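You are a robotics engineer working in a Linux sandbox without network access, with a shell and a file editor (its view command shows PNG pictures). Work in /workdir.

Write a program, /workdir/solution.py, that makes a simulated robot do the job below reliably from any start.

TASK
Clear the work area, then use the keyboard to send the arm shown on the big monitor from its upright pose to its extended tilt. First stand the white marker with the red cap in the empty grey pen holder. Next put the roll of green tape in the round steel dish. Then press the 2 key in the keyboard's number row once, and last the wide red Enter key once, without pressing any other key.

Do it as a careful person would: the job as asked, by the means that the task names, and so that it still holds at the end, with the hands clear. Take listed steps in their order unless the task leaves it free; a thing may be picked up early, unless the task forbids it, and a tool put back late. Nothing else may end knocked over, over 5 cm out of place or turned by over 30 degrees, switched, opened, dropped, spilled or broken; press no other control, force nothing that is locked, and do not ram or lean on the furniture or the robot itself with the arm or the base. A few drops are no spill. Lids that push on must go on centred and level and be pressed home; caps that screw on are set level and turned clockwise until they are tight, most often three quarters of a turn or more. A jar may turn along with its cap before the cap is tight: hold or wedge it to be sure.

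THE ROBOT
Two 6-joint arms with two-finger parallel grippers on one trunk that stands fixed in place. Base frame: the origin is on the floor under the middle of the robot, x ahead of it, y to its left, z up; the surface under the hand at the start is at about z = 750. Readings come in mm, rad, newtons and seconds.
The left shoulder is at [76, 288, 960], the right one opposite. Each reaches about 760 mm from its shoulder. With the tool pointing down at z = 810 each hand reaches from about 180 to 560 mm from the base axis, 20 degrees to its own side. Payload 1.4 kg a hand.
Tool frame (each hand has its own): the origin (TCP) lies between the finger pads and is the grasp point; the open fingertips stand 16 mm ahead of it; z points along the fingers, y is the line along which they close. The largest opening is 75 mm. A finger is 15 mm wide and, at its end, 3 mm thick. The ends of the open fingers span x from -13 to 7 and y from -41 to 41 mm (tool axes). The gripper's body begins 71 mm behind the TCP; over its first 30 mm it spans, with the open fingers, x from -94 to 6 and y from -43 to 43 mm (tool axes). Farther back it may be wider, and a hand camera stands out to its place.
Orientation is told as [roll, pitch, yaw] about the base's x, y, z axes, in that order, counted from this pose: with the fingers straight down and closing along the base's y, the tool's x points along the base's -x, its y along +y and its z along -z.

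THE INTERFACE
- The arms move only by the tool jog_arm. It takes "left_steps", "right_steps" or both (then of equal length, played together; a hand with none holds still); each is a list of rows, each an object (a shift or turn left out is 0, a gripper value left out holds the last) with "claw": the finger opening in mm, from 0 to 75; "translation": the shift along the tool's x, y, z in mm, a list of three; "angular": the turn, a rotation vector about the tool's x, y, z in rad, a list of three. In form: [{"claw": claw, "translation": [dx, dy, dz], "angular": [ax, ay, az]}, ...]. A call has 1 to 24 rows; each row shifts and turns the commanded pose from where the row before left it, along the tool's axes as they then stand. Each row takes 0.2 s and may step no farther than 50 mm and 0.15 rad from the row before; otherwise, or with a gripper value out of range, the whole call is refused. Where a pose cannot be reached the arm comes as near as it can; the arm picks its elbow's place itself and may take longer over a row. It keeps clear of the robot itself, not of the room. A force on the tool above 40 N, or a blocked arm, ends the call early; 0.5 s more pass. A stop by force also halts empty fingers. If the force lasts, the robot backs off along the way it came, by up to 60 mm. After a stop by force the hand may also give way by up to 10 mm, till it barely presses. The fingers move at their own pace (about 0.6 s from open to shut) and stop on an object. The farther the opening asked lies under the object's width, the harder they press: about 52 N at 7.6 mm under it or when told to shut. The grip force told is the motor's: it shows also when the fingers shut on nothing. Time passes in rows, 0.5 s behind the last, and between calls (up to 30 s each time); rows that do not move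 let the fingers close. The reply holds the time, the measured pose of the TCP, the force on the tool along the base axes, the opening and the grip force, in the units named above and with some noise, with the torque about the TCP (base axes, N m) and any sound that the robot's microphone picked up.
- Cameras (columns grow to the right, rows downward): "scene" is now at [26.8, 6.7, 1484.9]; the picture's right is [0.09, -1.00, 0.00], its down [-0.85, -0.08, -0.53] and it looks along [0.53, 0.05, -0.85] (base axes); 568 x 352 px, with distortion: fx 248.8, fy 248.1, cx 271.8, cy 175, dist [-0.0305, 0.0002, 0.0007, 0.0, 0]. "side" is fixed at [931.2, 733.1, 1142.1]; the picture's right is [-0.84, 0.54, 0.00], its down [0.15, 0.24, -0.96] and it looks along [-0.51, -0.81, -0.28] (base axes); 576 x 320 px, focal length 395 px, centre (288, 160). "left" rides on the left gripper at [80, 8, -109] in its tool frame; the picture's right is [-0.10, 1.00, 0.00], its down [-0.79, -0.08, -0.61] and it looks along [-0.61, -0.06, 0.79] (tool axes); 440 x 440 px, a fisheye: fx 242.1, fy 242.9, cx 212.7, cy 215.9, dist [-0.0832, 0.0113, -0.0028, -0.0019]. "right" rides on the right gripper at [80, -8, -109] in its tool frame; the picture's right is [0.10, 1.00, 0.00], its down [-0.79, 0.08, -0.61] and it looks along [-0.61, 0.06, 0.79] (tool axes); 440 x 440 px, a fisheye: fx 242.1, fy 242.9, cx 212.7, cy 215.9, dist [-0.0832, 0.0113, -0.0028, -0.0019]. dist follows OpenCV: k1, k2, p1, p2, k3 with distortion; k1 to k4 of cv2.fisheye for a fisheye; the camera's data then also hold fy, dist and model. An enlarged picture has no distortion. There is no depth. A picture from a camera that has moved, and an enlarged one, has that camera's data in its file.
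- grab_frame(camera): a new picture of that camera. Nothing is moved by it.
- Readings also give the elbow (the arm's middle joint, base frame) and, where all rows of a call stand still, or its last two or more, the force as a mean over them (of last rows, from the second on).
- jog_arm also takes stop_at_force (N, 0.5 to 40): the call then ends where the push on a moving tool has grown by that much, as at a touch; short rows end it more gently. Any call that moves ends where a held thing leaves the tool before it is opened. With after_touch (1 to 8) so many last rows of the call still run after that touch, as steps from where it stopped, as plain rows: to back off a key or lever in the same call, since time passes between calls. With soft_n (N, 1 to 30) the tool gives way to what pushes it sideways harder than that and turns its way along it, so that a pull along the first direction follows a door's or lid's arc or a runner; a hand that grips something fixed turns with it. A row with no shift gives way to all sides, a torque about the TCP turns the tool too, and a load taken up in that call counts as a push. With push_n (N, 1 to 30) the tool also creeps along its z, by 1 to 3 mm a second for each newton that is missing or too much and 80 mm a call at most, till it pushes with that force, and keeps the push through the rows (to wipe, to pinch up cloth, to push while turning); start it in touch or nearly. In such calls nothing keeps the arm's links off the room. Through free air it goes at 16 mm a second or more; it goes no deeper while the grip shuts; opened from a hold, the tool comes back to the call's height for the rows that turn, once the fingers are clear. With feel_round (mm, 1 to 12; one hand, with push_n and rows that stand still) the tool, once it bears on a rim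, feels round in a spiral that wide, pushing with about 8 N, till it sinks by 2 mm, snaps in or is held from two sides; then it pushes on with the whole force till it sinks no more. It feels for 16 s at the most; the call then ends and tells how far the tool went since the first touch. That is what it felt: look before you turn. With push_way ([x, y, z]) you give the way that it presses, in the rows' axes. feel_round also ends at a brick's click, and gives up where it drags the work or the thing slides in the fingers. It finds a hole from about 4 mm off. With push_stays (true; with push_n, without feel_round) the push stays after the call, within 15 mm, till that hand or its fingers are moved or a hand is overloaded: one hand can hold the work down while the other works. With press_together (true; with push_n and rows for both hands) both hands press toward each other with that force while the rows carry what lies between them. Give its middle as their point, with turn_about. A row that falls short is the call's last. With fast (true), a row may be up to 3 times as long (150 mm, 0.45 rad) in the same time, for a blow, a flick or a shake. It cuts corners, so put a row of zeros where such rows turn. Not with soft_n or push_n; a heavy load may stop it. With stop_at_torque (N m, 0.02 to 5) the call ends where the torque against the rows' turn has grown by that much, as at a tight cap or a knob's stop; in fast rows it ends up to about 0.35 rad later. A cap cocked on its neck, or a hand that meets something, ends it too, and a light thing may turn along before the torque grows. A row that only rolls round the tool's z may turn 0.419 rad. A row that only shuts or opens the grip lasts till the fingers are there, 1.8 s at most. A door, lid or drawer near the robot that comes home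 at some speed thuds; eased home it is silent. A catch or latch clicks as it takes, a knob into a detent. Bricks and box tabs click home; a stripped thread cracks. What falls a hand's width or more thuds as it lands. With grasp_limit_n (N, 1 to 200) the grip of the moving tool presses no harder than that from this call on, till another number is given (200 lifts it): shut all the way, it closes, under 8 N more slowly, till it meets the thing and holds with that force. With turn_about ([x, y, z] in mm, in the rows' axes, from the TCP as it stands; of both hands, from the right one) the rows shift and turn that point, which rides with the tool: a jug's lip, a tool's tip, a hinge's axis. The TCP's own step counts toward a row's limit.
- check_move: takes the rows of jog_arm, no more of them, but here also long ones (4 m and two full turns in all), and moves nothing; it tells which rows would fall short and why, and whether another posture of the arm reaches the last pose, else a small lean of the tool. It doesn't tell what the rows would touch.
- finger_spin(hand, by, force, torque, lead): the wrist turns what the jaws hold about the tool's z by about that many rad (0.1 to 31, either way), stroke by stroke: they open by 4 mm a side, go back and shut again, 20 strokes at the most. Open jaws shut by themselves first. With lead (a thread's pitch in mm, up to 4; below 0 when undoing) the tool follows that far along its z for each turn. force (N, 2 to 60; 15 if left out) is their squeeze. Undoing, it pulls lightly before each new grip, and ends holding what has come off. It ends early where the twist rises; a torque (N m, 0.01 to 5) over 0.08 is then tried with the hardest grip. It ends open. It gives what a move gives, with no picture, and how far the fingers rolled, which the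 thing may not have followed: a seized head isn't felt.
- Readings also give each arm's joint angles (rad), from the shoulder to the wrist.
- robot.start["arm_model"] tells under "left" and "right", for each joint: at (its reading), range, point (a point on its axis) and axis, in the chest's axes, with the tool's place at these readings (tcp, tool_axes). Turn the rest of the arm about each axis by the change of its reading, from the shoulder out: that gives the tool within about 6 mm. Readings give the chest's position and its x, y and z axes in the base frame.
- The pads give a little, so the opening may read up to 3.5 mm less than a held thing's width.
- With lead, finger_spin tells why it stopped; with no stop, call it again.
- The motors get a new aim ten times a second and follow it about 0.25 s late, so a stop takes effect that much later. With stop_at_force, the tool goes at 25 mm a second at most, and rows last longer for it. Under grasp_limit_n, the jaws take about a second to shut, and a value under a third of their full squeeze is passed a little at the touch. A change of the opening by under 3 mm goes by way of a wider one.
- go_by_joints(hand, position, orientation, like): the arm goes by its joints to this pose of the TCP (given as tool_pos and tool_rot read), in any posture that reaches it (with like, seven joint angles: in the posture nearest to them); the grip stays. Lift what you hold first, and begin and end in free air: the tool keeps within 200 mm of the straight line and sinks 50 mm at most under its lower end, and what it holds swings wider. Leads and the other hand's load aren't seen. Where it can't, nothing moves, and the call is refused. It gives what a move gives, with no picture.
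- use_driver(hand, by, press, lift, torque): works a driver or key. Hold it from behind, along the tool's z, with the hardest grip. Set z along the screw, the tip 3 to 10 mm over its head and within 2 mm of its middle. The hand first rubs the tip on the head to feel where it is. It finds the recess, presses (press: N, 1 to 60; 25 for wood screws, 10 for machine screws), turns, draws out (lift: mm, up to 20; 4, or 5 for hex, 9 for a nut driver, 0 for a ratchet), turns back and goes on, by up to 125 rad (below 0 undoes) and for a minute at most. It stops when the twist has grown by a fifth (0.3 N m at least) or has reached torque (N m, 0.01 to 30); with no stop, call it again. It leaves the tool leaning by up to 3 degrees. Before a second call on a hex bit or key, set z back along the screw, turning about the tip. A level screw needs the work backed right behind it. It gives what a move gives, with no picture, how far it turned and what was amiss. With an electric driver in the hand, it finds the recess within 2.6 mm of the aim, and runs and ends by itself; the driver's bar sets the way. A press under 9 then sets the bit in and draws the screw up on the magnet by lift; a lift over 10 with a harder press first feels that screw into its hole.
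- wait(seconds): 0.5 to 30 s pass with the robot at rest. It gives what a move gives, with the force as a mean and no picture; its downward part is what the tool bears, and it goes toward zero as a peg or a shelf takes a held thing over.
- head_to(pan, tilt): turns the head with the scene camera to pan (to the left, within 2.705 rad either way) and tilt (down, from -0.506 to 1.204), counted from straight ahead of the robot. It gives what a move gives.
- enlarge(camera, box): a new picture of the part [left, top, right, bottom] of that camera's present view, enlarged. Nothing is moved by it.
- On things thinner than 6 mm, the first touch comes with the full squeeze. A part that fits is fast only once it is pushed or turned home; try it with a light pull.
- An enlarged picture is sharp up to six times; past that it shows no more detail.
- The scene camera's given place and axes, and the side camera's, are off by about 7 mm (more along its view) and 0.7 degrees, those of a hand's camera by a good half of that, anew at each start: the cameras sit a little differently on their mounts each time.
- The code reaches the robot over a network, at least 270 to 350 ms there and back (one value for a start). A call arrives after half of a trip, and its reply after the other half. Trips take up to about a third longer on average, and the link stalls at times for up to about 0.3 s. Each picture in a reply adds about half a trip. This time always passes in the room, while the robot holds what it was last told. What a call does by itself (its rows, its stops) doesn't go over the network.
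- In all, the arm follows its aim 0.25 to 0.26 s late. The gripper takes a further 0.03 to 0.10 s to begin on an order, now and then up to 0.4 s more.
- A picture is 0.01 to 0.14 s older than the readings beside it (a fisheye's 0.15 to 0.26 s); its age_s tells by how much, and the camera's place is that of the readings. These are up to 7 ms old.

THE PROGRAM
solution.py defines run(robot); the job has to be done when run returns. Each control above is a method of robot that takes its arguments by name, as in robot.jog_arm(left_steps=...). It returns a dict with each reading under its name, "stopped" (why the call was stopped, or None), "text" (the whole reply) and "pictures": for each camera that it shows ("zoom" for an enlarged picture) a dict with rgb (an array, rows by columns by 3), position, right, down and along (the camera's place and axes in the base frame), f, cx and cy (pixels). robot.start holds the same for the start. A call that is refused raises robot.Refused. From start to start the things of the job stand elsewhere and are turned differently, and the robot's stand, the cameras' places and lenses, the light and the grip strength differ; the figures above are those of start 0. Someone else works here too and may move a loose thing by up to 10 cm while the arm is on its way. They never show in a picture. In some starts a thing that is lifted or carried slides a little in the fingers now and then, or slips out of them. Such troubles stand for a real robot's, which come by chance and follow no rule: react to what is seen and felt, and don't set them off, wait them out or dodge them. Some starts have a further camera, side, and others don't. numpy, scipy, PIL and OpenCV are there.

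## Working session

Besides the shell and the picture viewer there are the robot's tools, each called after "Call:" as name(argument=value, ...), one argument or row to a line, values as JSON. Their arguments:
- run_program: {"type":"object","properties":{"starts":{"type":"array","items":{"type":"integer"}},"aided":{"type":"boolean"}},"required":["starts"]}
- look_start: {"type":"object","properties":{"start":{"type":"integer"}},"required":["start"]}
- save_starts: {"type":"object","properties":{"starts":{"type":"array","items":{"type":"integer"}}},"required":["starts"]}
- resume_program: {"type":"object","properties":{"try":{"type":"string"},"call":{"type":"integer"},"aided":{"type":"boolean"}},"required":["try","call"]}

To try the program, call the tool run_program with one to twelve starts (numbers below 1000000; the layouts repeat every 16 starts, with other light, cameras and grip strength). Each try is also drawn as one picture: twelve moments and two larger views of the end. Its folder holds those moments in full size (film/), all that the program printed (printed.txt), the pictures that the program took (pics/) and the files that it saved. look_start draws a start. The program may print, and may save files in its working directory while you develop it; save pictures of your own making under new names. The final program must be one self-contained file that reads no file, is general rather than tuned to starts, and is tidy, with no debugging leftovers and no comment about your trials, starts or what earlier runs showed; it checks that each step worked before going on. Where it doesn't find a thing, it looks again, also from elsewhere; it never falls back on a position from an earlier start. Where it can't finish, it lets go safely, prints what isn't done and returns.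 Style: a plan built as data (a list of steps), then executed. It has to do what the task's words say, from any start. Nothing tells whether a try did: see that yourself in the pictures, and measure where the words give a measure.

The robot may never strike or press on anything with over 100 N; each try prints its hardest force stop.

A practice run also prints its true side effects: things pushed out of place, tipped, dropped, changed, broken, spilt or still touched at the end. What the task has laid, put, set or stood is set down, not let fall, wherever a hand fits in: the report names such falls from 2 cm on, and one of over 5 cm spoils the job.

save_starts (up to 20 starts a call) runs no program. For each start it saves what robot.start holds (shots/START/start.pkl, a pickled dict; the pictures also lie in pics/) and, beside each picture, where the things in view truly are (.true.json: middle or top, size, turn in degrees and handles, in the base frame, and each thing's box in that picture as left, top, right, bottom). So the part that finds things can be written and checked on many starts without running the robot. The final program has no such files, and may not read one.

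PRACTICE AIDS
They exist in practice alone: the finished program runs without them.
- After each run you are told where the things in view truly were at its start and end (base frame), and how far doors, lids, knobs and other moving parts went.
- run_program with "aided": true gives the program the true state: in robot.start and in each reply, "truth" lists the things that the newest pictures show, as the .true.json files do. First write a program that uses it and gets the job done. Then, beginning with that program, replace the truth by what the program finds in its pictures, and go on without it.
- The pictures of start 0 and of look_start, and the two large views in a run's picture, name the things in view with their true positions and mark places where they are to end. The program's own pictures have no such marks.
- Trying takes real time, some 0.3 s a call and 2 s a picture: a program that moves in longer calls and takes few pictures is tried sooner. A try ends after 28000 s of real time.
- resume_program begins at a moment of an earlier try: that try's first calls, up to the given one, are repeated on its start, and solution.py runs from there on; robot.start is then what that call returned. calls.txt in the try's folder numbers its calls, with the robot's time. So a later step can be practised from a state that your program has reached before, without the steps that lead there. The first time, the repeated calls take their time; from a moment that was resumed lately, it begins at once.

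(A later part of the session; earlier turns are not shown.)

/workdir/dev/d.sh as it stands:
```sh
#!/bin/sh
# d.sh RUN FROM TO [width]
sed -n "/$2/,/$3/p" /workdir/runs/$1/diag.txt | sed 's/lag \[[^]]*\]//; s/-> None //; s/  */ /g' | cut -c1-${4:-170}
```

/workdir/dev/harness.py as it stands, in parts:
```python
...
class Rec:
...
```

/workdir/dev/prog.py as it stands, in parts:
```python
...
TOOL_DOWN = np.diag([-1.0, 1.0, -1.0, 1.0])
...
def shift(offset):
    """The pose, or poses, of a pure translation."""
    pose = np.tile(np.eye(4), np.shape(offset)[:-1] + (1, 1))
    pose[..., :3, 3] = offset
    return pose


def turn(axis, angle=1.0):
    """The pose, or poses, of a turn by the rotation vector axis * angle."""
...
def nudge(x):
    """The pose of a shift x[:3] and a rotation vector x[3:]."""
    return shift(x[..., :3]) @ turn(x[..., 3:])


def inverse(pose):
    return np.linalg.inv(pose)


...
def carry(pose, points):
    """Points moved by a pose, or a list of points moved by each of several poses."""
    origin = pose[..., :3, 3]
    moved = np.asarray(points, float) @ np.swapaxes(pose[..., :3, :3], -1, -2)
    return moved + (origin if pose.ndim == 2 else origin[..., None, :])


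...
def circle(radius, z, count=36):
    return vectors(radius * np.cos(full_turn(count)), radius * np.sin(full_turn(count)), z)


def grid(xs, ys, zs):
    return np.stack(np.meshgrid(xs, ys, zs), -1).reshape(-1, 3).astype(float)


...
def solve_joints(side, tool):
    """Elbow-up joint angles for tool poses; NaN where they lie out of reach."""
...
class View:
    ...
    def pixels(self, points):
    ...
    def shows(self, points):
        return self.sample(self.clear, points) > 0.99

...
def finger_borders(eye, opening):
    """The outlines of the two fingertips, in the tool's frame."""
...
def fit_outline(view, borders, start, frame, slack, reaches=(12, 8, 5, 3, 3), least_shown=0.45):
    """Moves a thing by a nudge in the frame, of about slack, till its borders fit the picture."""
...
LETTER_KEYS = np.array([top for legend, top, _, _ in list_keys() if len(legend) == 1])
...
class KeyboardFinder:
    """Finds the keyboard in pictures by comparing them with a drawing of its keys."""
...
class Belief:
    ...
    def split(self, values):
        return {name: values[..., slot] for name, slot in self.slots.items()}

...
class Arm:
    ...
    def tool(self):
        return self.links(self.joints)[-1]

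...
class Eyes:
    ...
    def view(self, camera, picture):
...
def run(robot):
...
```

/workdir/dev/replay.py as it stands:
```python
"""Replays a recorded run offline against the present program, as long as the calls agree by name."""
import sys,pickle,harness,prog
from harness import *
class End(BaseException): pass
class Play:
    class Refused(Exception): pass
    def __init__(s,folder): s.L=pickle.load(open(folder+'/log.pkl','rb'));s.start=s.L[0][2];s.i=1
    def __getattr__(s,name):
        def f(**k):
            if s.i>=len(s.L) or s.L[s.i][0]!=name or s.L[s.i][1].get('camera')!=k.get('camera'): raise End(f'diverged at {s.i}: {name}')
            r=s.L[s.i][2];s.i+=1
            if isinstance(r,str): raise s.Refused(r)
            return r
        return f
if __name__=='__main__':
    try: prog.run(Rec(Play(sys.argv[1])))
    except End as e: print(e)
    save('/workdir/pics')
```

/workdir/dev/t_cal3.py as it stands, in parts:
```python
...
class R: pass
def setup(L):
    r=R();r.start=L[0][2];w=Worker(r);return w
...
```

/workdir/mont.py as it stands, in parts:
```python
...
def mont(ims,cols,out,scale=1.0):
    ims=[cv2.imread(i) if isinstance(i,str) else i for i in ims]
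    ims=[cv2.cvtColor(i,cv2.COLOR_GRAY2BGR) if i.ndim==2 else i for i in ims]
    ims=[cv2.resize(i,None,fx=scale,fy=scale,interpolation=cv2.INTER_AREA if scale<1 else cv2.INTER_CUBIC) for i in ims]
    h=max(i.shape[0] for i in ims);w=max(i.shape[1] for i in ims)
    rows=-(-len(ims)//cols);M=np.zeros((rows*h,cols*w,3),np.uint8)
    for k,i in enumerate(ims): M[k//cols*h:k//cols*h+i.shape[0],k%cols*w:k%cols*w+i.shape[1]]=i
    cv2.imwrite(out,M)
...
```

View /workdir/pics/m.png

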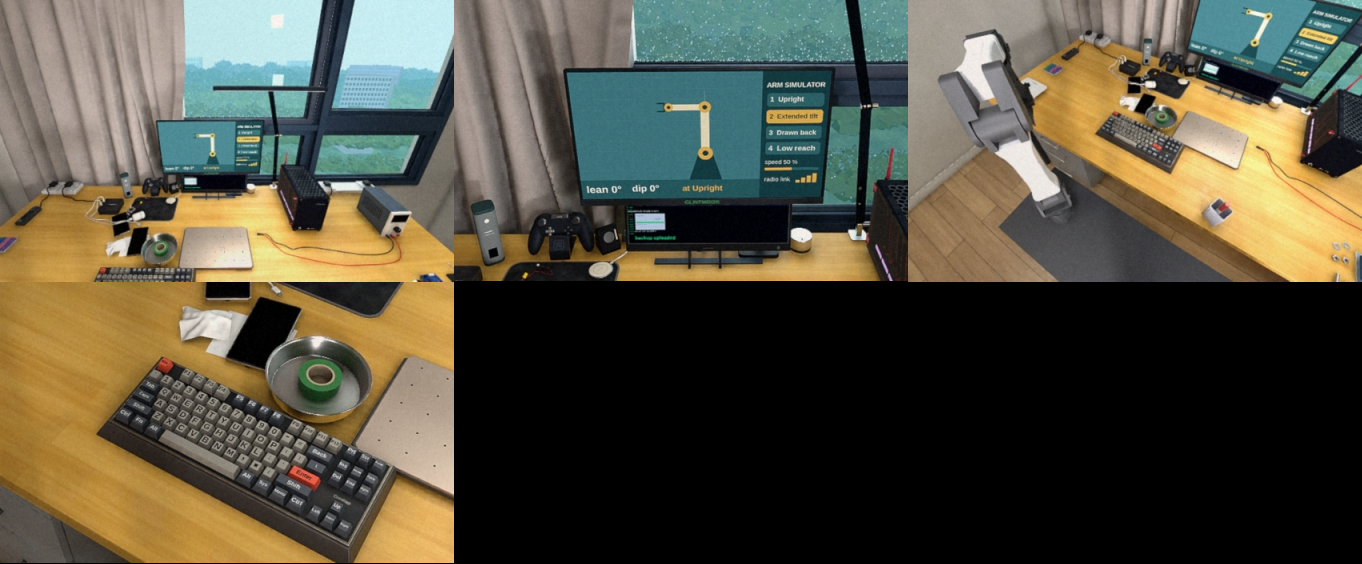

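```bash
cd /workdir; grep "spot_fingertips left" runs/008_start8/diag.txt; sed -n '/> stow left/,/Done: press the 2/p' runs/008_start8/diag.txt | grep "slide\|go left" | sed 's/-> None //; s/  */ /g' | cut -c1-130 | head -14; grep "spot_keyboard left" runs/008_start8/diag.txt | sed 's/  */ /g' | cut -c1-190 | sed -n '1,8p;$p'; dev/d.sh 008_start38 "Done: put" "Done: press the 2" 100 | head -16
```

```text
[24 26s] spot_fingertips left -> True l match 0.78 sup 74 m [  3.    1.9 -10.7  -0.    0.1   0.1]
[29 34s] spot_fingertips left -> False l match 0.68 sup 48 m [  3.2   1.9 -10.6  -0.    0.   -0.1]
[34 42s] spot_fingertips left -> True l match 0.99 sup 129 m [ 0.5 -0.2 -1.6 -0.4  0.1  0.1]
[181 330s] go left [627.3 227.2 834.9] miss [-4.4 -0.7 -8.8] lag [ 2.5 22.2 2.3 5.3 5.4 2.1] F [-5.7, 0.9, 0.0]
[191 340s] slide left [629.5 226.3 825.6] miss [-2.3 -0.9 -3. ] lag [ 1.3 17.3 1.8 4.6 4.1 2.1] F [-1.1, 0.7, -2.5]
[192 342s] slide left [629.5 226.3 805.6] miss [-2. 0.8 -5.1] lag [1.3 8.3 8.5 9.8 4.1 2.1] F [0.5, 0.2, 1.3]
[202 353s] slide left [629.3 226.1 777.4] miss [ 7.7 -1.8 7.3] lag [ 1.3 14.6 12.7 9.8 4.1 2.1] F [1.7, -1.3, 2.9]
[204 357s] slide left [631.3 223.9 847.9] miss [-0.1 1.2 -1.5] lag [ 1.3 20.9 5.1 4.1 4.1 2.1] F [4.4, -0.1, -2.0]
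[205 359s] slide left [631.2 225.1 916.4] miss [-1.1 0.5 -5.6] lag [ 1.3 20.9 6.3 3.2 4.1 2.1] F [-12.2, 2.7, -3.2]
[209 369s] go left [571.5 249.2 928. ] miss [-2. -1.3 0.5] lag [ 2.7 10.5 4. 9.1 6.7 4.3] F [-7.7, 0.9, -1.3]
[212 373s] slide left [569.5 247.6 950. ] miss [-1.8 0.6 -0.3] lag [ 2.7 10.8 4.3 4.1 6.7 4.3] F [-12.4, 0.6, -4.7]
[216 383s] go left [515.4 390.4 848.3] miss [-2.7 -1.1 -1.8] lag [ 3.9 10.4 9.8 7.9 3.4 4.8] F [-3.6, 0.1, 1.3]
[217 384s] slide left [515.4 390.4 848.3] miss [1.3 1.6 1.9] lag [ 3.9 10.4 6.8 7.9 3.4 4.8] F [-1.6, 0.1, -0.7]
[220 388s] slide left [514.5 389.8 828.3] miss [ 1.1 -0.5 1.1] lag [ 3. 10.1 10.5 10.2 3.4 4.8] F [-0.3, 0.4, 2.2]
[223 392s] slide left [514.6 389.2 816.3] miss [-0.2 -0.1 -0.1] lag [ 3. 11.7 6.9 6.4 3.4 4. ] F [1.1, 0.4, 3.2]
[227 399s] slide left [514.1 389.9 917.7] miss [-1.5 0.2 -1. ] lag [ 3. 11.1 10.4 6.5 3.4 4. ] F [-1.0, -0.3, -2.0]
[235 412s] go left [520.1 386.8 848.3] miss [ 1.1 -0.1 1.4] lag [3.3 9.1 4.3 9.3 3.4 1.7] F [-6.1, 0.4, 0.0]
[27 32s] spot_keyboard left -> True kb [514.5 391. -89.9] j [ 0.3 0.7 0.2 -0.5 3.8 -2.3] root [ 5.5 -0. -5.2] m [ 3.2 1.9 -10.6 -0. 0. -0.1] play [ 0.1 0.2 0. -0. 0.2 -0.1]
[32 40s] spot_keyboard left -> True kb [515.8 369.6 -90. ] j [ 1.1 1.9 -0.2 -0.5 4.2 -1.1] root [ 6.1 -4.5 1.1] m [ 2.7 0.6 -10.8 -0.5 0.2 0.1] play [-0. 0. -0.1 0.5 -0.3 0.4]
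[37 48s] spot_keyboard left -> True kb [517.2 380.3 -90.1] j [ 1. 0.6 0.4 0.1 4.3 -1.1] root [ 5.6 -2.3 2.1] m [ 0.3 -0. -1.6 -0.4 0.2 0.2] play [-0.6 -0.5 -0.9 -0.4 1.1 -1. ]
[40 55s] spot_keyboard left -> True kb [519.8 396. -90.1] j [ 0.9 0.6 0.4 0.3 4.3 -1.3] root [ 5.7 -1.7 1.9] m [ 0.3 -0.2 -1.6 -0.4 0.2 0.2] play [ 0. 0.5 0.5 0.4 0.2 -0.3]
[219 386s] spot_keyboard left -> True kb [516.4 390.1 -90.6] j [ 0.9 0.6 -0.1 1. 4.4 -1. ] root [ 3.8 -1.8 -0.8] m [ 0.5 0.3 -1.1 -0.4 0.1 0.2] play [ 1.9 1.1 -2.2 -1.3 0.2 1.4]
[222 390s] spot_keyboard left -> True kb [516.5 389.5 -90.6] j [ 0.9 0.6 -0.5 1.3 4.5 -0.9] root [ 4. -1.6 -2.3] m [ 0.6 0.5 -1. -0.4 0. 0.2] play [ 3. -0.2 -1.5 -0.2 -0.2 1.4]
[225 394s] spot_keyboard left -> True kb [516.6 389.1 -90.6] j [ 1. 0.6 -0.6 1.5 4.5 -0.9] root [ 4.1 -1.5 -2.7] m [ 0.7 0.6 -0.9 -0.4 0. 0.1] play [ 2.6 -0.7 -1. 0.2 -0.3 0.8]
[238 415s] spot_keyboard left -> True kb [520.9 387.9 -90.6] j [ 1. 0.5 -0.3 1.2 4.5 -1. ] root [ 8.9 -1.5 -1.7] m [ 0.7 0.7 -0.6 -0.3 -0. 0.3] play [ 3.7 1. -1.2 -1.4 -1.3 3. ]
[344 577s] spot_keyboard left -> True kb [523.7 388.7 -90.7] j [ 0.6 0.1 1.3 -0.1 4.4 -1.7] root [11.3 1.7 1.8] m [ 0.9 2.2 1.8 -0.2 -0.4 0.6] play [-3.7 -0.6 1. 1. 0.5 -2.3]
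[171 265s] PRINT Done: put the tape in the dish
[172 267s] slide left [457.6 255.5 950. ] miss [-1.5 0.6 -2.8] F [-7.4, -0.1, -2.8]
[174 271s] spot_keyboard scene -> True kb [261. 260.6 -44.8]
[174 271s] choose_stance 2 -> (left,[ -1.4 1.4 808.3]) 
[175 273s] set_fingers left 0 0.0
[176 278s] go left [261. 262.5 848.3] miss [ 1.4 0.5 -0.8] F [1.5, 0.0, -0.4]
[177 280s] slide left [261. 262.5 848.3] miss [-0.3 0.4 -0.2] F [2.0, 1.7, -0.3]
[179 281s] spot_keyboard left -> True kb [260.9 260.6 -44.7] j [-0.5 0.4 -0.4 1.2 -1.1 3.3] root [ 0
[180 284s] slide left [260.9 262.5 828.3] miss [-3.9 0.4 -3.6] F [0.0, 0.8, 1.3]
[182 285s] spot_keyboard left -> True kb [260.9 260.6 -44.7] j [-0.5 0.4 -0.4 1.2 -1.1 3.4] root [ 0
[183 287s] slide left [260.9 262.6 816.3] miss [-0.9 0.4 -2.2] F [0.0, 0.2, 3.2]
[185 288s] spot_keyboard left -> False kb [260.9 260.6 -44.7] j [-0.5 0.4 -0.4 1.2 -1.1 3.4] root [ 
[185 288s] PRINT Setback: the hand's camera does not make out the keys
[186 295s] slide left [259.8 263. 883.8] miss [ 1.1 -1.4 -0.8] F [0.2, 0.4, -2.6]
[190 302s] read_monitor -> (0,0.01) 
[193 305s] spot_keyboard scene -> True kb [260.5 261.2 -44.7]
```

```bash
cd /workdir/dev; cat > t_fing2.py <<'P'
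import pickle,glob,re,os,time,sys
from t_cal3 import *
if not os.path.exists('/tmp/fing.pkl'):
    D=[]
    for f in sorted(glob.glob('../runs/00[678]_*')):
        L=pickle.load(open(f+'/log.pkl','rb'));S=L[0][2]
        for m in re.finditer(r'\[(\d+) \d+s\] spot_fingertips (\w+)',open(f+'/diag.txt').read()):
            n=int(m[1]);D.append((f[8:],m[2],S,{**L[n-2][2],**L[n-1][2]}))
    pickle.dump(D,open('/tmp/fing.pkl','wb'))
D=pickle.load(open('/tmp/fing.pkl','rb'))
kf=KeyboardFinder();prog.KeyboardFinder=lambda:kf
last=None;ims=[]
for name,side,S,r in D:
    w=setup([(0,0,S)]);w.world.readings.update(r);arm=w.eyes.arms[side]
    v=w.eyes.view(side,r['pictures']['zoom']);tips=grid(7,[-arm.opening/2,arm.opening/2],14)
    B=lambda eye: finger_borders(eye,arm.opening)
    t=time.time()
    fits=[fit_outline(v,B,s,s,np.array([5,5,5,.01,.001,.01]),(7,7,4,2,1,1)) for s in arm.tool@shift(grid([-4,4],[-4,4],[-8,0,8]))]
    fit=max(fits,key=lambda f:f.match)
    d=(carry(inverse(arm.tool)@fit.pose,tips)-tips).mean(0)
    if (name,side)!=last: print(f'\n{name} {side[0]}',end=' ');last=(name,side)
    print(f'{fit.match:.2f}{d}',end=' ')
print(time.time()-t)
P
python t_fing2.py | sed 's/  */ /g; s/\[ /[/g'
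```

```text
006_start0 l 1.00[-2.4 -2.1 -2.7] 0.74[-2.4 -2.1 -1.9] 0.84[-2.7 -2.1 -2.3] 
006_start0 r 1.00[5.8 1.7 -5.2] 0.74[0.4 5.9 6.3] 0.99[5.8 1.7 -5.5] 
006_start11 l 1.00[0.4 0. 0.5] 0.90[0.5 0.1 1.2] 
006_start11 r 0.99[5.7 -2.6 -10.1] 0.96[5.9 -2.5 -10.3] 
006_start6 l 0.73[-7.9 0.9 1.8] 0.83[-8.3 1. 0.9] 0.78[-8.2 1.1 1.8] 
006_start6 r 0.99[-1.5 -0.9 -4.8] 0.89[-1.4 -0.8 -4.6] 
007_start1 l 1.00[0.4 0.4 -3.4] 0.84[0.4 0.3 -3.6] 
007_start1 r 0.89[-7. -2.5 -0.5] 0.96[-6.9 -2.5 -0.7] 
007_start16 l 1.00[-3.1 1.9 -0.9] 0.76[-3. 1.7 -0.7] 0.89[-3.2 2. -0.8] 
007_start16 r 0.99[-6. -0.6 0.7] 0.61[-5.9 -0.5 1.2] 0.99[-5.8 -0.6 0.2] 
007_start2 l 0.75[-10.5 -8. 14.4] 0.72[-4.6 -4.2 4.1] 0.94[-4.8 -4.5 3.8] 0.81[-4.9 -4.4 4.3] 
007_start2 r 0.92[-5.1 1.7 2.3] 0.75[-5. 1.8 3.2] 0.99[-4.9 1.8 2.4] 0.95[-5.1 1.7 2.4] 0.82[-4.8 1.8 2.7] 
007_start22 l 0.75[-3. 1.7 -0.1] 0.88[-3.9 1.9 0.9] 0.80[-3.5 1.8 0.2] 
007_start22 r 1.00[-4.3 1.6 4.9] 0.80[-4.3 1.7 5.2] 
007_start26 l 1.00[-4.3 -1.1 -0.2] 0.78[-4.3 -1.2 -0.1] 
007_start26 r 1.00[-7.6 1.4 -4.7] 1.00[-7.6 1.5 -5.1] 
007_start3 l 1.00[0.6 0.5 -2.8] 0.64[0.8 0.8 -3.4] 0.96[0.7 0.5 -2.6] 
007_start3 r 0.93[-2. -3.5 0.2] 1.00[-1.8 -3.5 -0. ] 0.93[-1.9 -3.5 0.1] 1.00[-1.8 -3.5 -0. ] 
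007_start5 l 0.85[-16. -5. 10.8] 0.82[-8.8 -1.2 0.4] 
007_start5 r 0.81[-3.5 -0.6 -3.8] 0.76[-2.9 -0.6 -4.4] 0.93[-3.3 -0.6 -4.1] 
007_start7 l 1.00[-1.2 -1.7 -0.9] 0.88[-1.2 -1.7 -0.6] 
007_start7 r 0.87[-1.7 -0.3 -2.4] 0.96[-1.5 -0.3 -2.4] 
008_start12 l 0.88[-4. 0. -5.2] 0.98[-4. -0. -4.8] 
008_start12 r 0.88[1.7 4. -1.4] 0.97[1.9 4.1 -1.9] 
008_start13 l 0.84[-6.9 -8.2 10.1] 0.77[-7.4 -8.7 11.8] 1.00[-0.4 -3.6 -1.7] 
008_start13 r 0.91[-0.4 -2.5 -4.8] 0.98[-0.4 -2.5 -4.8] 
008_start14 l 1.00[-1. 1.7 -6.8] 0.73[-3.4 0.5 -3.2] 1.00[-1. 1.8 -6.6] 
008_start14 r 1.00[-2.7 -1.1 -2. ] 0.96[-2.5 -1. -2.1] 
008_start15 l 0.95[-2.9 -1. -2.9] 0.71[-7.1 -3.5 4. ] 1.00[-2.8 -1. -3.2] 
008_start15 r 0.99[-3.6 1.2 0.6] 0.86[-3.3 1.4 0.2] 
008_start38 l 0.83[-2.7 0.1 0.3] 0.81[-2.9 0.1 -0.5] 
008_start38 r 0.99[3.4 -4.4 -5.9] 0.91[3.5 -4.4 -5.8] 
008_start42 l 1.00[3.9 -2. -2.6] 0.77[3.7 -2. -2.6] 
008_start42 r 0.98[-2.1 1. 1.1] 1.00[-2.2 1.2 0.5] 
008_start8 l 1.00[4.3 2.1 -7. ] 0.75[-5.4 -4. 10.5] 0.99[4.2 2.1 -6.5] 
008_start8 r 0.96[-1.8 -1. -0.1] 0.81[-1.6 -1.1 -0.1] 
008_start9 l 1.00[-0.9 1.4 0.1] 0.78[-1. 1.6 0.2] 
008_start9 r 0.84[1.7 3. 0.4] 0.90[1.9 2.9 -0.1] 0.06975436210632324
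```

```bash
cd /workdir/dev; cat > t_fing3.py <<'P'
import pickle,sys
from t_cal3 import *
sys.path.insert(0,'/workdir');from mont import mont
D=pickle.load(open('/tmp/fing.pkl','rb'))
kf=KeyboardFinder();prog.KeyboardFinder=lambda:kf
ims=[]
for key,k in [(('008_start8','left'),1),(('007_start5','left'),0),(('008_start13','left'),0),(('006_start0','right'),1),(('007_start5','left'),1),(('007_start16','right'),1)]:
    name,side,S,r=[d for d in D if d[:2]==key][k]
    w=setup([(0,0,S)]);w.world.readings.update(r);arm=w.eyes.arms[side]
    v=w.eyes.view(side,r['pictures']['zoom']);B=lambda eye: finger_borders(eye,arm.opening)
    fits=[fit_outline(v,B,s,s,np.array([5,5,5,.01,.001,.01]),(7,7,4,2,1,1)) for s in arm.tool@shift(grid([-4,4],[-4,4],[-8,0,8]))]
    T=max(fits,key=lambda f:f.match).pose
    im=v.rgb.astype(np.uint8)[:,:,::-1].copy()
    for p in v.pixels(carry(T,B(carry(inverse(T),v.eye))[:,0])): cv2.circle(im,tuple(p.round().astype(int).tolist()),1,(255,60,0),-1)
    ims.append(im)
mont(ims,2,'/workdir/pics/m.png',1.3)
P
python t_fing3.py
```

```text
(no output)
```

View /workdir/pics/m.png

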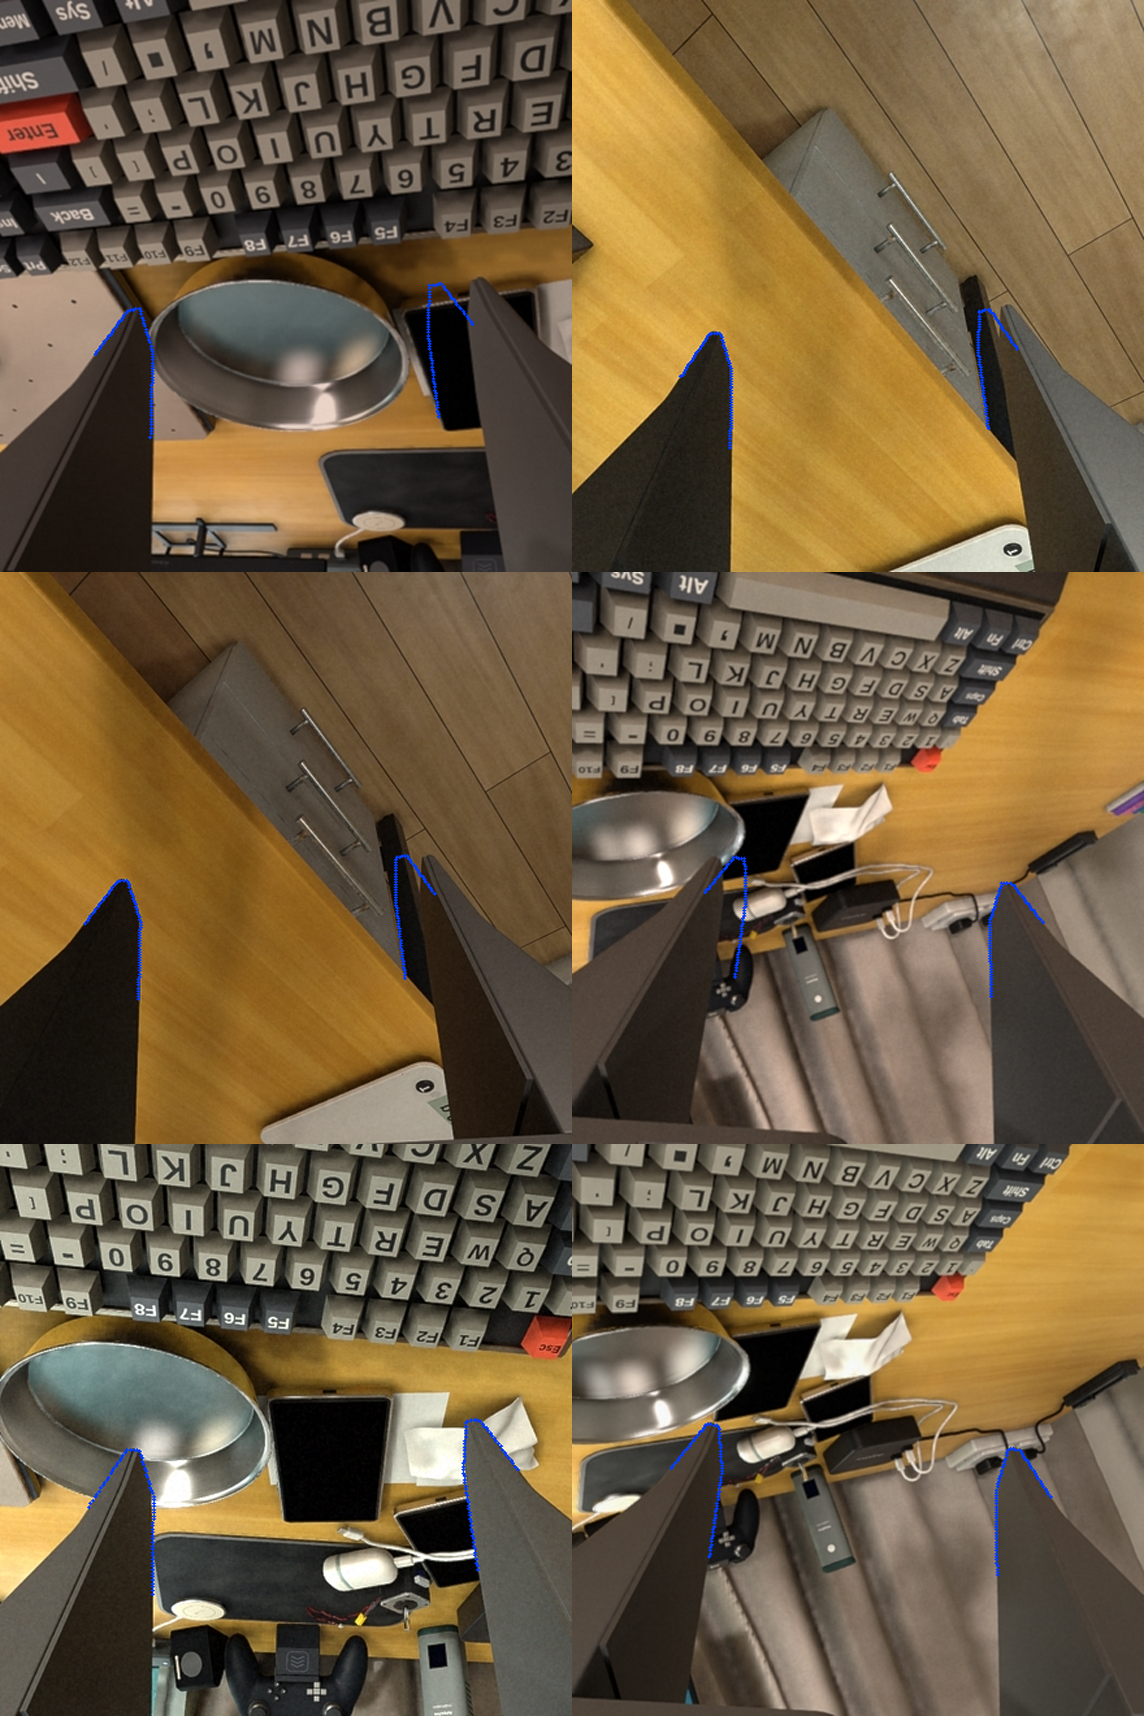

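```bash
cd /workdir/dev; cat > t_lag.py <<'P'
"""Aims and readings of the joints, rebuilt from the recorded rows."""
import pickle,glob,sys
from t_cal3 import *
out=[]
for f in sys.argv[1:]:
    L=pickle.load(open(f+'/log.pkl','rb'));R=dict(L[0][2])
    def pose(s): return shift(R[s+'_tool_pos'])@turn(Rotation.from_euler('xyz',R[s+'_tool_rot']).as_rotvec())@TOOL_DOWN
    aim={}
    for i,(c,a,r) in enumerate(L[1:],2):
        if not isinstance(r,dict): continue
        if c=='go_by_joints': aim[a['hand']]=pose(a['hand'])
        if c=='jog_arm':
            s=list(a)[0].split('_')[0];rows=a[s+'_steps'];q0=solve_joints(s,pose(s))
            if s in aim and 'translation' in rows[-1]:
                A=[solve_joints(s,aim[s])]
                for row in rows: aim[s]=aim[s]@nudge(np.r_[row['translation'],row['angular']]);A.append(solve_joints(s,aim[s]))
                R.update(r)
                if r['stopped']: del aim[s]
                else: out.append(dict(run=f[8:],side=s,n=i,q0=q0,A=np.array(A),q=solve_joints(s,pose(s)),F=R[s+'_contact_force'],held=R[s+'_grip_width']>5 and R[s+'_grasp_force']>8))
        R.update(r)
pickle.dump(out,open('/tmp/lag.pkl','wb'));print(len(out))
import matplotlib;matplotlib.use('Agg')
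P
python t_lag.py ../runs/008_* ../runs/007_* 2>&1 | tail -2; python - <<'P'
import pickle,numpy as np
np.set_printoptions(precision=1,suppress=True,linewidth=200,sign=' ')
D=pickle.load(open('/tmp/lag.pkl','rb'))
for d in D:
    if d['run']=='008_start8' and 181<=d['n']<=205: print(d['n'],len(d['A'])-1,'moved',(d['q']-d['q0'])[:4]*1e3,'daim',(d['A'][-1]-d['A'][0])[:4]*1e3,'aim-q',(d['A'][-1]-d['q'])*1e3)
P
```

```text
    ^^^^^^^^^^^^^^^^^
ModuleNotFoundError: No module named 'matplotlib'
181 11 moved [ 378.3 -178.9  326.9  -41.3] daim [ 380.  -141.6  318.8  -46.9] aim-q [ -0.5  11.3 -10.   -5.9  -6.4  -3.2]
188 3 moved [  2.4  22.9  -5.4 -17.2] daim [  4.6  20.7  -0.4 -21.8] aim-q [  1.5   7.5  -0.8 -13.1   3.6  -2.4]
189 3 moved [ -2.5  -7.1   5.4 -15.2] daim [ -4.4 -34.2   4.   -4.7] aim-q [ -0.3 -19.6  -2.2  -2.6  -3.3  -1.1]
190 3 moved [ 3.1 -2.4 -1.   7.9] daim [ 4.4 -5.4 -3.7 14.9] aim-q [  1.  -22.5  -4.8   4.4   0.3  -1.1]
191 3 moved [-3.3 -0.5 -3.9  7. ] daim [-4.8  0.   0.  -7. ] aim-q [ -0.5 -22.   -0.9  -9.5  -4.6  -0.6]
192 4 moved [  2.1  34.1  24.2 -53.7] daim [  3.5  60.5  36.5 -61.1] aim-q [  0.9   4.4  11.4 -16.9   0.7   1.6]
199 4 moved [ -0.3  24.   28.9 -81.1] daim [ -1.2  36.8  37.7 -79.3] aim-q [  0.3  17.3  18.8 -13.7  -1.5   1.4]
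200 3 moved [ -1.9   2.    9.  -30.3] daim [ 0.5  6.3  3.3 -1.6] aim-q [  2.7  21.7  13.   15.    6.4   1.7]
201 3 moved [ 1.2  1.1 -7.3  8.9] daim [ 0.8 -0.  -1.6 16. ] aim-q [  2.3  20.5  18.7  22.1   5.3   2.3]
202 3 moved [-0.4  0.5  1.1 -1.5] daim [-0.2 -0.   2.5  5.3] aim-q [  2.5  20.   20.1  28.9   5.2   1.8]
204 8 moved [  -1.  -102.5  -71.6  151.9] daim [  -5.6 -144.7  -84.2  142.7] aim-q [ -2.4 -23.6   1.   -3.   -1.9  -4.6]
205 5 moved [  -0.2  -13.2 -236.6  261.6] daim [   2.4   22.7 -244.5  267.4] aim-q [ 0.2 12.2 -6.8  2.8  2.5  0.8]
```

```bash
cd /workdir/dev; sed -i '$d' t_lag.py; cat > t_lag2.py <<'P'
import pickle,numpy as np
from prog import *
np.set_printoptions(precision=1,suppress=True,linewidth=200,sign=' ')
D=pickle.load(open('/tmp/lag.pkl','rb'))
for d in D:
    A=d['A'];d['way']=np.sign(A[-1]-A[-2])*(np.abs(A[-1]-A[-2])>4e-4)*(np.sign(A[-2]-A[-3])==np.sign(A[-1]-A[-2]))*((d['q']-d['q0'])*np.sign(A[-1]-A[-2])>.003)
    d['e']=(A[-1]-d['q'])*1e3;q=d['q'];d['v']=np.abs(A[-1]-A[-2])*1e3
    d['g']=np.array([np.sin(q[1]),np.sin(q[1]+q[2]-.24),np.sin(q[1]+q[2]+q[3])])
for j in range(6):
    S=[d for d in D if d['way'][j]!=0];e=np.array([d['e'][j] for d in S]);w=np.array([d['way'][j] for d in S]);g=np.array([d['g'] for d in S]);v=np.array([d['v'][j] for d in S])
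    print(j,len(S),'plus %.1f±%.1f minus %.1f±%.1f'%(e[w>0].mean(),e[w>0].std(),e[w<0].mean(),e[w<0].std()),end=' ')
    M=np.c_[np.ones(len(e)),g,w,w[:,None]*g,w*np.log(v)];c=np.linalg.lstsq(M,e,rcond=None)[0];r=e-M@c
    keys=np.array([d['run']+d['side'] for d in S]);rr=np.concatenate([r[(keys==k)&(w==s)]-r[(keys==k)&(w==s)].mean() for k in set(keys) for s in(1,-1) if ((keys==k)&(w==s)).sum()>2])
    print(c,'res %.1f within run %.1f'%(r.std(),rr.std()))
    print('    by speed',[f"{(e*w)[(v>a)&(v<=b)].mean():.1f}±{(r)[(v>a)&(v<=b)].std():.1f}" for a,b in((0,1.5),(1.5,3),(3,6),(6,12),(12,25),(25,200))])
P
python t_lag2.py 2>&1 | grep -v Warn
```

```text
Traceback (most recent call last):
  File "/workdir/dev/t_lag2.py", line 6, in <module>
    A=d['A'];d['way']=np.sign(A[-1]-A[-2])*(np.abs(A[-1]-A[-2])>4e-4)*(np.sign(A[-2]-A[-3])==np.sign(A[-1]-A[-2]))*((d['q']-d['q0'])*np.sign(A[-1]-A[-2])>.003)
                                                                                     ~^^^^
IndexError: index -3 is out of bounds for axis 0 with size 2
```

```bash
cd /workdir/dev; sed -i "s#^D=pickle.load(open('/tmp/lag.pkl','rb'))#D=[d for d in pickle.load(open('/tmp/lag.pkl','rb')) if len(d['A'])>2]#" t_lag2.py; python t_lag2.py 2>&1 | grep -v "Warn\|ret =\|arrmean"
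```

```text
0 726 plus 3.5±2.7 minus -3.5±2.6 [-2.2 -0.4  2.6 -0.4  3.  -1.   1.1 -0.5  0. ] res 2.6 within run 2.4
    by speed ['2.7±1.9', '4.6±2.3', '3.6±1.7', '4.0±1.9', '3.2±2.6', '3.8±3.2']
1 1067 plus 11.7±6.1 minus -12.0±6.1 [-3.1 -2.4  3.3 -0.6  8.6  8.5 -2.2  2.4  0.4] res 5.3 within run 4.8
    by speed ['11.1±4.1', '11.1±4.6', '12.7±5.3', '12.4±5.1', '10.7±5.1', '11.8±7.6']
2 1130 plus 4.6±7.1 minus -7.6±10.0 [ 3.1  2.6 -6.9  2.   9.6 -3.1 -5.2  1.3  1.4] res 8.5 within run 7.6
    by speed ['3.1±6.0', '4.3±7.5', '6.8±7.9', '6.0±9.5', '7.3±7.2', '8.7±12.4']
3 1161 plus 5.4±6.3 minus -5.6±7.1 [ -2.    0.8   2.7  -2.7  11.6   0.2 -11.1   3.1   1.4] res 6.4 within run 5.9
    by speed ['0.8±6.2', '3.4±4.8', '5.5±6.2', '5.6±7.0', '5.8±5.9', '7.4±7.2']
4 623 plus 6.0±3.0 minus -6.2±3.6 [ -2.5   0.5   2.5  -1.   15.8   0.4 -11.9  -0.8   1.1] res 2.9 within run 2.6
    by speed ['4.3±2.5', '5.1±2.9', '6.1±3.0', '6.4±3.1', '7.5±2.9', '7.7±2.9']
5 695 plus 4.5±3.4 minus -4.3±4.0 [ 1.7 -0.8 -1.3 -0.   7.6  0.  -5.3  0.8  0.8] res 3.5 within run 3.2
    by speed ['2.9±3.1', '3.7±3.2', '3.8±3.5', '4.1±3.0', '5.2±3.5', '5.7±4.0']
```

```bash
cd /workdir/dev; cat >> t_lag2.py <<'P'
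print()
for j in range(6):
    lag=[3.5,12,6,5.5,6,4.4][j];same=[];opp=[]
    for k in set(d['run']+d['side'] for d in D):
        S=[d for d in D if d['run']+d['side']==k and d['way'][j]!=0]
        for a,b in zip(S,S[1:]):
            (same if a['way'][j]==b['way'][j] else opp).append((a['e'][j]-lag*a['way'][j],b['e'][j]-lag*b['way'][j],np.abs(a['q']-b['q'])[j]))
    f=lambda x,lo,hi:(lambda y:f"{np.corrcoef(y[:,0],y[:,1])[0,1]:.2f}({len(y)})")(np.array([p for p in x if lo<p[2]<=hi]))
    print(j,*[f"| <{hi} same {f(same,lo,hi)} opp {f(opp,lo,hi)}" for lo,hi in((0,.02),(.02,.06),(.06,.2),(.2,9))])
P
python t_lag2.py 2>&1 | tail -6; python - <<'P'
import pickle,numpy as np
np.set_printoptions(precision=0,suppress=True,linewidth=200,sign=' ')
D=pickle.load(open('/tmp/lag.pkl','rb'))
for d in D:
    if d['run']=='008_start8' and d['side']=='left' and 214<=d['n']<=270: print(d['n'],len(d['A'])-1,'q',d['q'][1:4]*1e3,'last',(d['A'][-1]-d['A'][-2])[1:4]*1e3,'aim-q',(d['A'][-1]-d['q'])[1:4]*1e3)
P
```

```text
0 | <0.02 same 0.35(70) opp -0.21(48) | <0.06 same -0.11(21) opp 0.26(18) | <0.2 same 0.27(55) opp 0.33(40) | <9 same 0.09(110) opp 0.02(332)
1 | <0.02 same 0.79(83) opp -0.24(44) | <0.06 same 0.53(147) opp 0.04(75) | <0.2 same 0.37(143) opp -0.26(141) | <9 same 0.13(159) opp -0.06(243)
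2 | <0.02 same 0.59(81) opp 0.25(97) | <0.06 same 0.50(159) opp 0.09(109) | <0.2 same 0.27(154) opp 0.15(103) | <9 same 0.29(125) opp 0.08(270)
3 | <0.02 same 0.36(60) opp 0.37(70) | <0.06 same 0.32(101) opp 0.19(43) | <0.2 same 0.15(177) opp 0.01(189) | <9 same 0.18(260) opp 0.12(229)
4 | <0.02 same 0.57(68) opp -0.20(52) | <0.06 same 0.66(26) opp -0.27(20) | <0.2 same 0.10(52) opp 0.09(83) | <9 same -0.06(80) opp -0.17(210)
5 | <0.02 same 0.21(72) opp 0.26(47) | <0.06 same 0.36(42) opp 0.07(34) | <0.2 same 0.10(59) opp 0.01(87) | <9 same 0.27(94) opp 0.02(228)
216 13 q [  583.  1607.   505.] last [ 13.  -2. -25.] aim-q [ 10.   5. -10.]
217 3 q [  580.  1601.   498.] last [ 1. -1. -2.] aim-q [-8. -6. -8.]
220 6 q [  599.  1654.   429.] last [ 2.  5. -6.] aim-q [ 10.  12. -11.]
223 5 q [  617.  1687.   377.] last [ 2.  3. -5.] aim-q [12.  5. -5.]
226 9 q [  571.  1624.   493.] last [-23. -27.  50.] aim-q [-15.  -2.   0.]
227 5 q [  496.  1456.   736.] last [ -5. -24.  29.] aim-q [-10. -14.   8.]
228 12 q [  130.  1600.  1408.] last [-14.   6.  26.] aim-q [-11.  10.  -2.]
235 13 q [  617.  1530.   633.] last [ 13.  -2. -21.] aim-q [  8.   1. -12.]
236 3 q [  615.  1535.   626.] last [-1.  3. -2.] aim-q [ -9.  10. -12.]
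239 6 q [  638.  1573.   565.] last [ 2.  3. -5.] aim-q [ 11.  13. -15.]
242 5 q [  663.  1607.   519.] last [ 3.  2. -5.] aim-q [10.  1. -8.]
245 3 q [  662.  1594.   535.] last [ 0. -2.  1.] aim-q [-10.  -2.  -2.]
248 3 q [  663.  1592.   531.] last [ 0.  0. -3.] aim-q [-11.   5. -12.]
251 9 q [  616.  1543.   630.] last [-21. -28.  50.] aim-q [-13.  -8.   7.]
252 5 q [  559.  1353.   887.] last [ -4. -25.  29.] aim-q [-19.   1.  -2.]
253 12 q [  117.  1603.  1396.] last [-18.  10.  21.] aim-q [-4.  0.  7.]
260 15 q [  615.  1524.   644.] last [ 13.  -2. -19.] aim-q [15. -4.  2.]
261 3 q [  627.  1521.   653.] last [ 2. -1.  2.] aim-q [ 8. -3.  2.]
264 6 q [  668.  1528.   610.] last [ 3.  1. -5.] aim-q [  6.  17. -18.]
267 5 q [  681.  1562.   554.] last [ 2.  3. -6.] aim-q [ 8.  8. -7.]
270 9 q [  644.  1497.   665.] last [-21. -29.  49.] aim-q [-16.  -2.   1.]
```

```bash
cd /workdir/dev; sed -i '/^for j in range(6):/,$d' t_lag2.py; cat >> t_lag2.py <<'P'
L0=np.array([3.2,12,6,5.5,6,4.4])
def test(gain,split,decay):
    R=[[] for _ in range(6)]
    for k in set(d['run']+d['side'] for d in D):
        lag=np.array([L0,L0])
        for d in [d for d in D if d['run']+d['side']==k]:
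            for j in range(6):
                w=d['way'][j]
                if w:
                    i=int(w>0)*split;felt=d['e'][j]*w
                    if len(d['A'])<9: R[j].append(felt-lag[i,j])
                    lag[i,j]+=gain*(np.clip(felt,0,2.5*L0[j])-lag[i,j])
            lag+=decay*(L0-lag)
    return np.array([np.sqrt(np.mean(np.square(r))) for r in R])
for a in [(0,0,0),(.7,0,0),(.3,0,0),(.15,0,0),(.7,1,0),(.5,1,0),(.3,1,0),(.5,1,.1),(.6,1,.2)]: print(a,test(*a))
P
python t_lag2.py
```

```text
(0, 0, 0) [ 2.2  6.3  9.   7.2  3.5  3.5]
(0.7, 0, 0) [ 2.3  6.2  9.   7.6  3.4  4. ]
(0.3, 0, 0) [ 2.1  5.8  8.9  7.3  3.2  3.6]
(0.15, 0, 0) [ 2.1  5.9  8.9  7.2  3.3  3.5]
(0.7, 1, 0) [ 2.4  6.1  8.5  7.4  3.4  4. ]
(0.5, 1, 0) [ 2.3  5.9  8.4  7.2  3.3  3.7]
(0.3, 1, 0) [ 2.2  5.9  8.3  7.1  3.3  3.5]
(0.5, 1, 0.1) [ 2.1  5.6  8.4  7.1  3.1  3.5]
(0.6, 1, 0.2) [ 2.1  5.6  8.4  7.1  3.1  3.5]
```

```bash
cd /workdir/dev; cat > t_k38.py <<'P'
import replay,prog,sys
from prog import *
K=KeyboardFinder;mk=K.match_keys;la=K.legends_agree
import harness
def m(s,v,*a):
    r=mk(s,v,*a)
    if len(harness.LOG) in (182,185) and N[0]<24: N[0]+=1;print(len(harness.LOG),a[1:3],len(r[0]),end='; ')
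    return r
N=[0]
def l(s,v,p):
    r=la(s,v,p)
    if len(harness.LOG) in (182,185) and N[0]<24: print('legends',r,v.shows(carry(p,LETTER_KEYS)).sum())
    if len(harness.LOG)==185: cv2.imwrite('/workdir/pics/m.png',cv2.resize((v.rgb*(.5+.5*v.clear[...,None]))[:,:,::-1],None,fx=1.6,fy=1.6))
    return r
K.match_keys=m;K.legends_agree=l
try: prog.run(harness.Rec(replay.Play('../runs/008_start38')))
except replay.End as e: print(e)
P
python t_k38.py
```

```text
Done: find the things and calibrate the arms
Done: stand the marker in the pen holder
Done: put the tape in the dishTraceback (most recent call last):
  File "/workdir/dev/t_k38.py", line 16, in <module>
    try: prog.run(harness.Rec(replay.Play('../runs/008_start38')))
         ~~~~~~~~^^^^^^^^^^^^^^^^^^^^^^^^^^^^^^^^^^^^^^^^^^^^^^^^^
  File "/workdir/dev/prog.py", line 1777, in run
    if not carry_out(worker, step):
           ~~~~~~~~~^^^^^^^^^^^^^^
  File "/workdir/dev/prog.py", line 1767, in carry_out
    attempt(step.action, worker, *step.arguments)
    ~~~~~~~^^^^^^^^^^^^^^^^^^^^^^^^^^^^^^^^^^^^^^
  File "/workdir/dev/prog.py", line 1758, in attempt
    return action(*arguments)
  File "/workdir/dev/prog.py", line 1696, in press
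    if not self.eyes.spot_keyboard(arm.side):
           ~~~~~~~~~~~~~~~~~~~~~~~^^^^^^^^^^
  File "/workdir/dev/harness.py", line 37, in g
    r=f(self,*a,**k)
  File "/workdir/dev/prog.py", line 1239, in spot_keyboard
    sighting = self.keyboard_finder.track(view, view.pose @ turn(error) @ inverse(view.pose) @ pose)
  File "/workdir/dev/prog.py", line 681, in track
    tops, places = self.match_keys(view, posed(x), *stage)
                   ~~~~~~~~~~~~~~~^^^^^^^^^^^^^^^^^^^^^^^^
  File "/workdir/dev/t_k38.py", line 7, in m
    if len(harness.LOG) in (182,185) and N[0]<24: N[0]+=1;print(len(harness.LOG),a[1:3],len(r[0]),end='; ')
                                                          ~~~~~^^^^^^^^^^^^^^^^^^^^^^^^^^^^^^^^^^^^^^^^^^^^
TypeError: pr() got an unexpected keyword argument 'end'
```

View /workdir/pics/m.png

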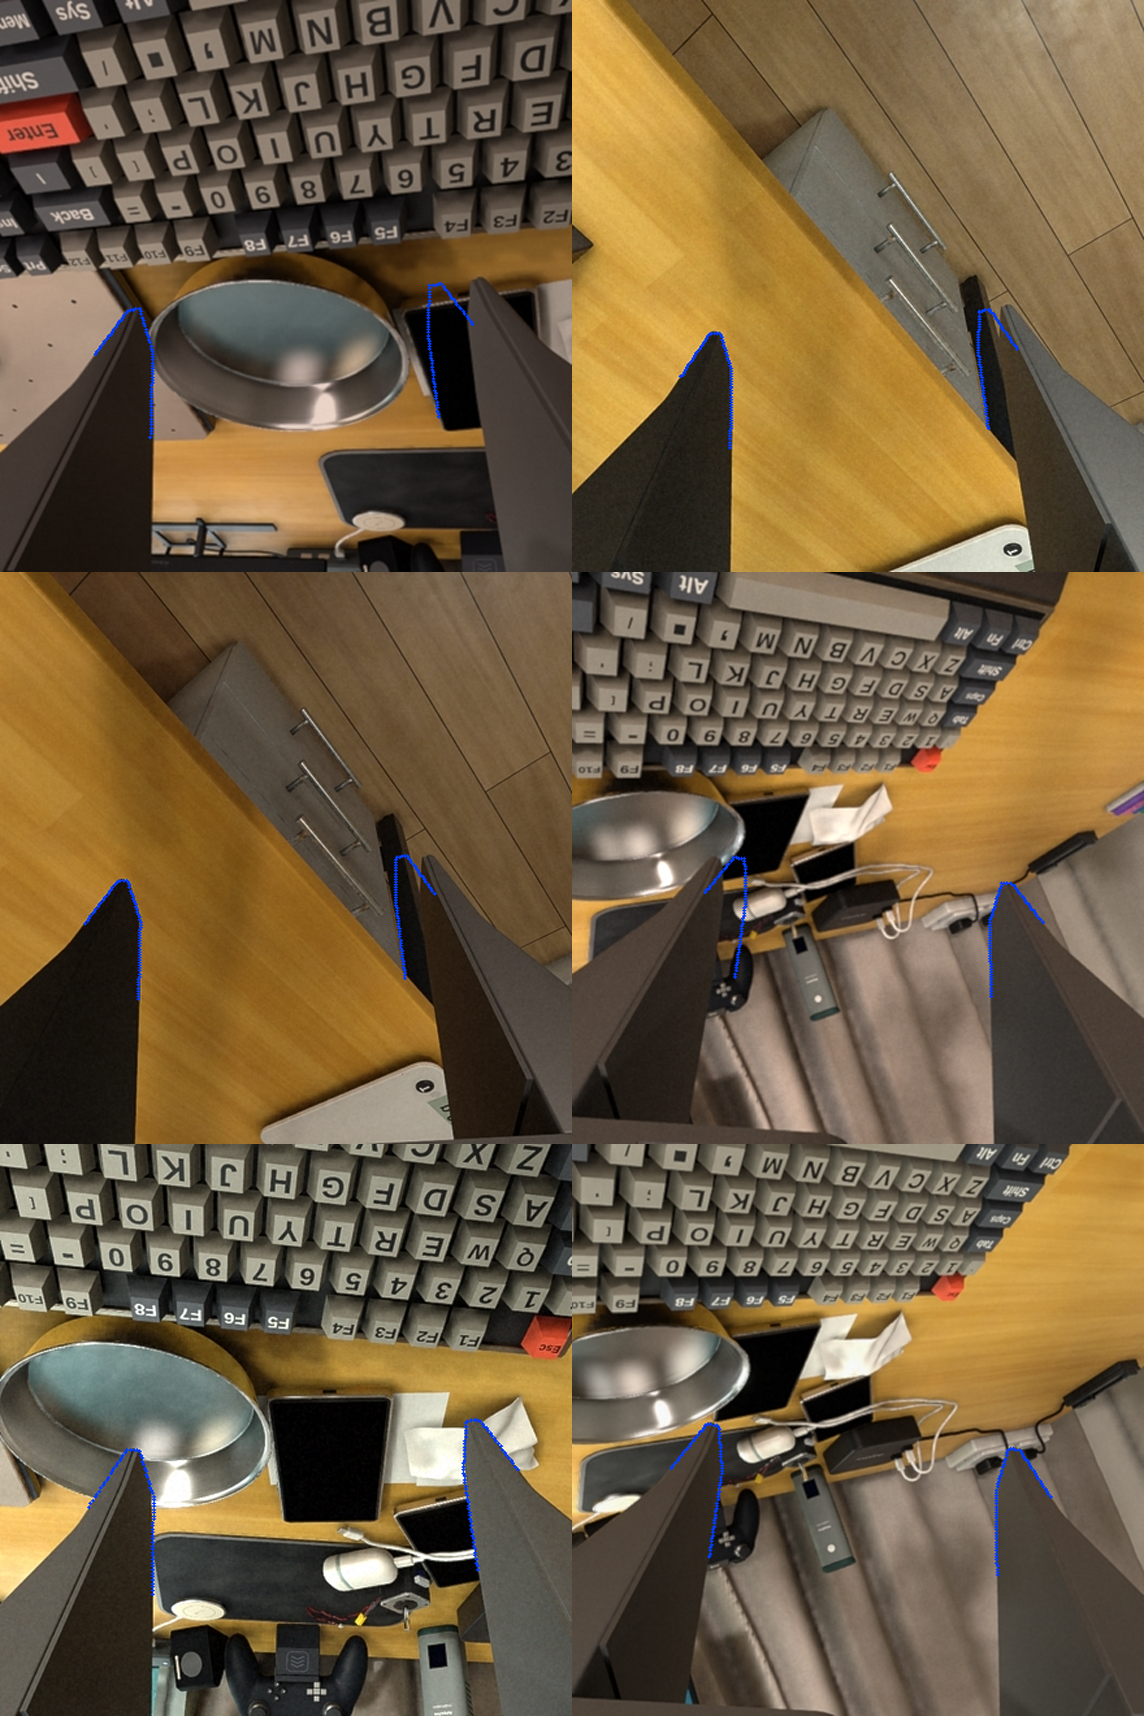

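```bash
cd /workdir/dev; sed -i 's/^import harness/import harness;from builtins import print/' t_k38.py; python t_k38.py 2>&1 | tail -12 | cut -c1-400
```

```text
[ WARN:0@28.460] global loadsave.cpp:1063 imwrite_ Unsupported depth image for selected encoder is fallbacked to CV_8U.
Done: find the things and calibrate the arms
Done: stand the marker in the pen holder
Done: put the tape in the dish
182 (1, 30) 63; 182 (1, 8) 62; 182 (2, 3) 20; 182 (2, 2) 12; legends True 33
185 (1, 30) 59; 185 (1, 8) 58; 185 (2, 3) 17; 185 (2, 2) 10; legends False 29
185 (1, 30) 49; 185 (1, 8) 57; 185 (2, 3) 17; 185 (2, 2) 12; legends False 29
185 (1, 30) 28; 185 (1, 8) 58; 185 (2, 3) 15; 185 (2, 2) 12; legends False 29
185 (1, 30) 55; 185 (1, 8) 55; 185 (2, 3) 17; 185 (2, 2) 12; legends False 29
185 (1, 30) 49; 185 (1, 8) 58; 185 (2, 3) 16; 185 (2, 2) 11; Setback: the hand's camera does not make out the keys
Done: press the 2 key
Done: press the Enter key
```

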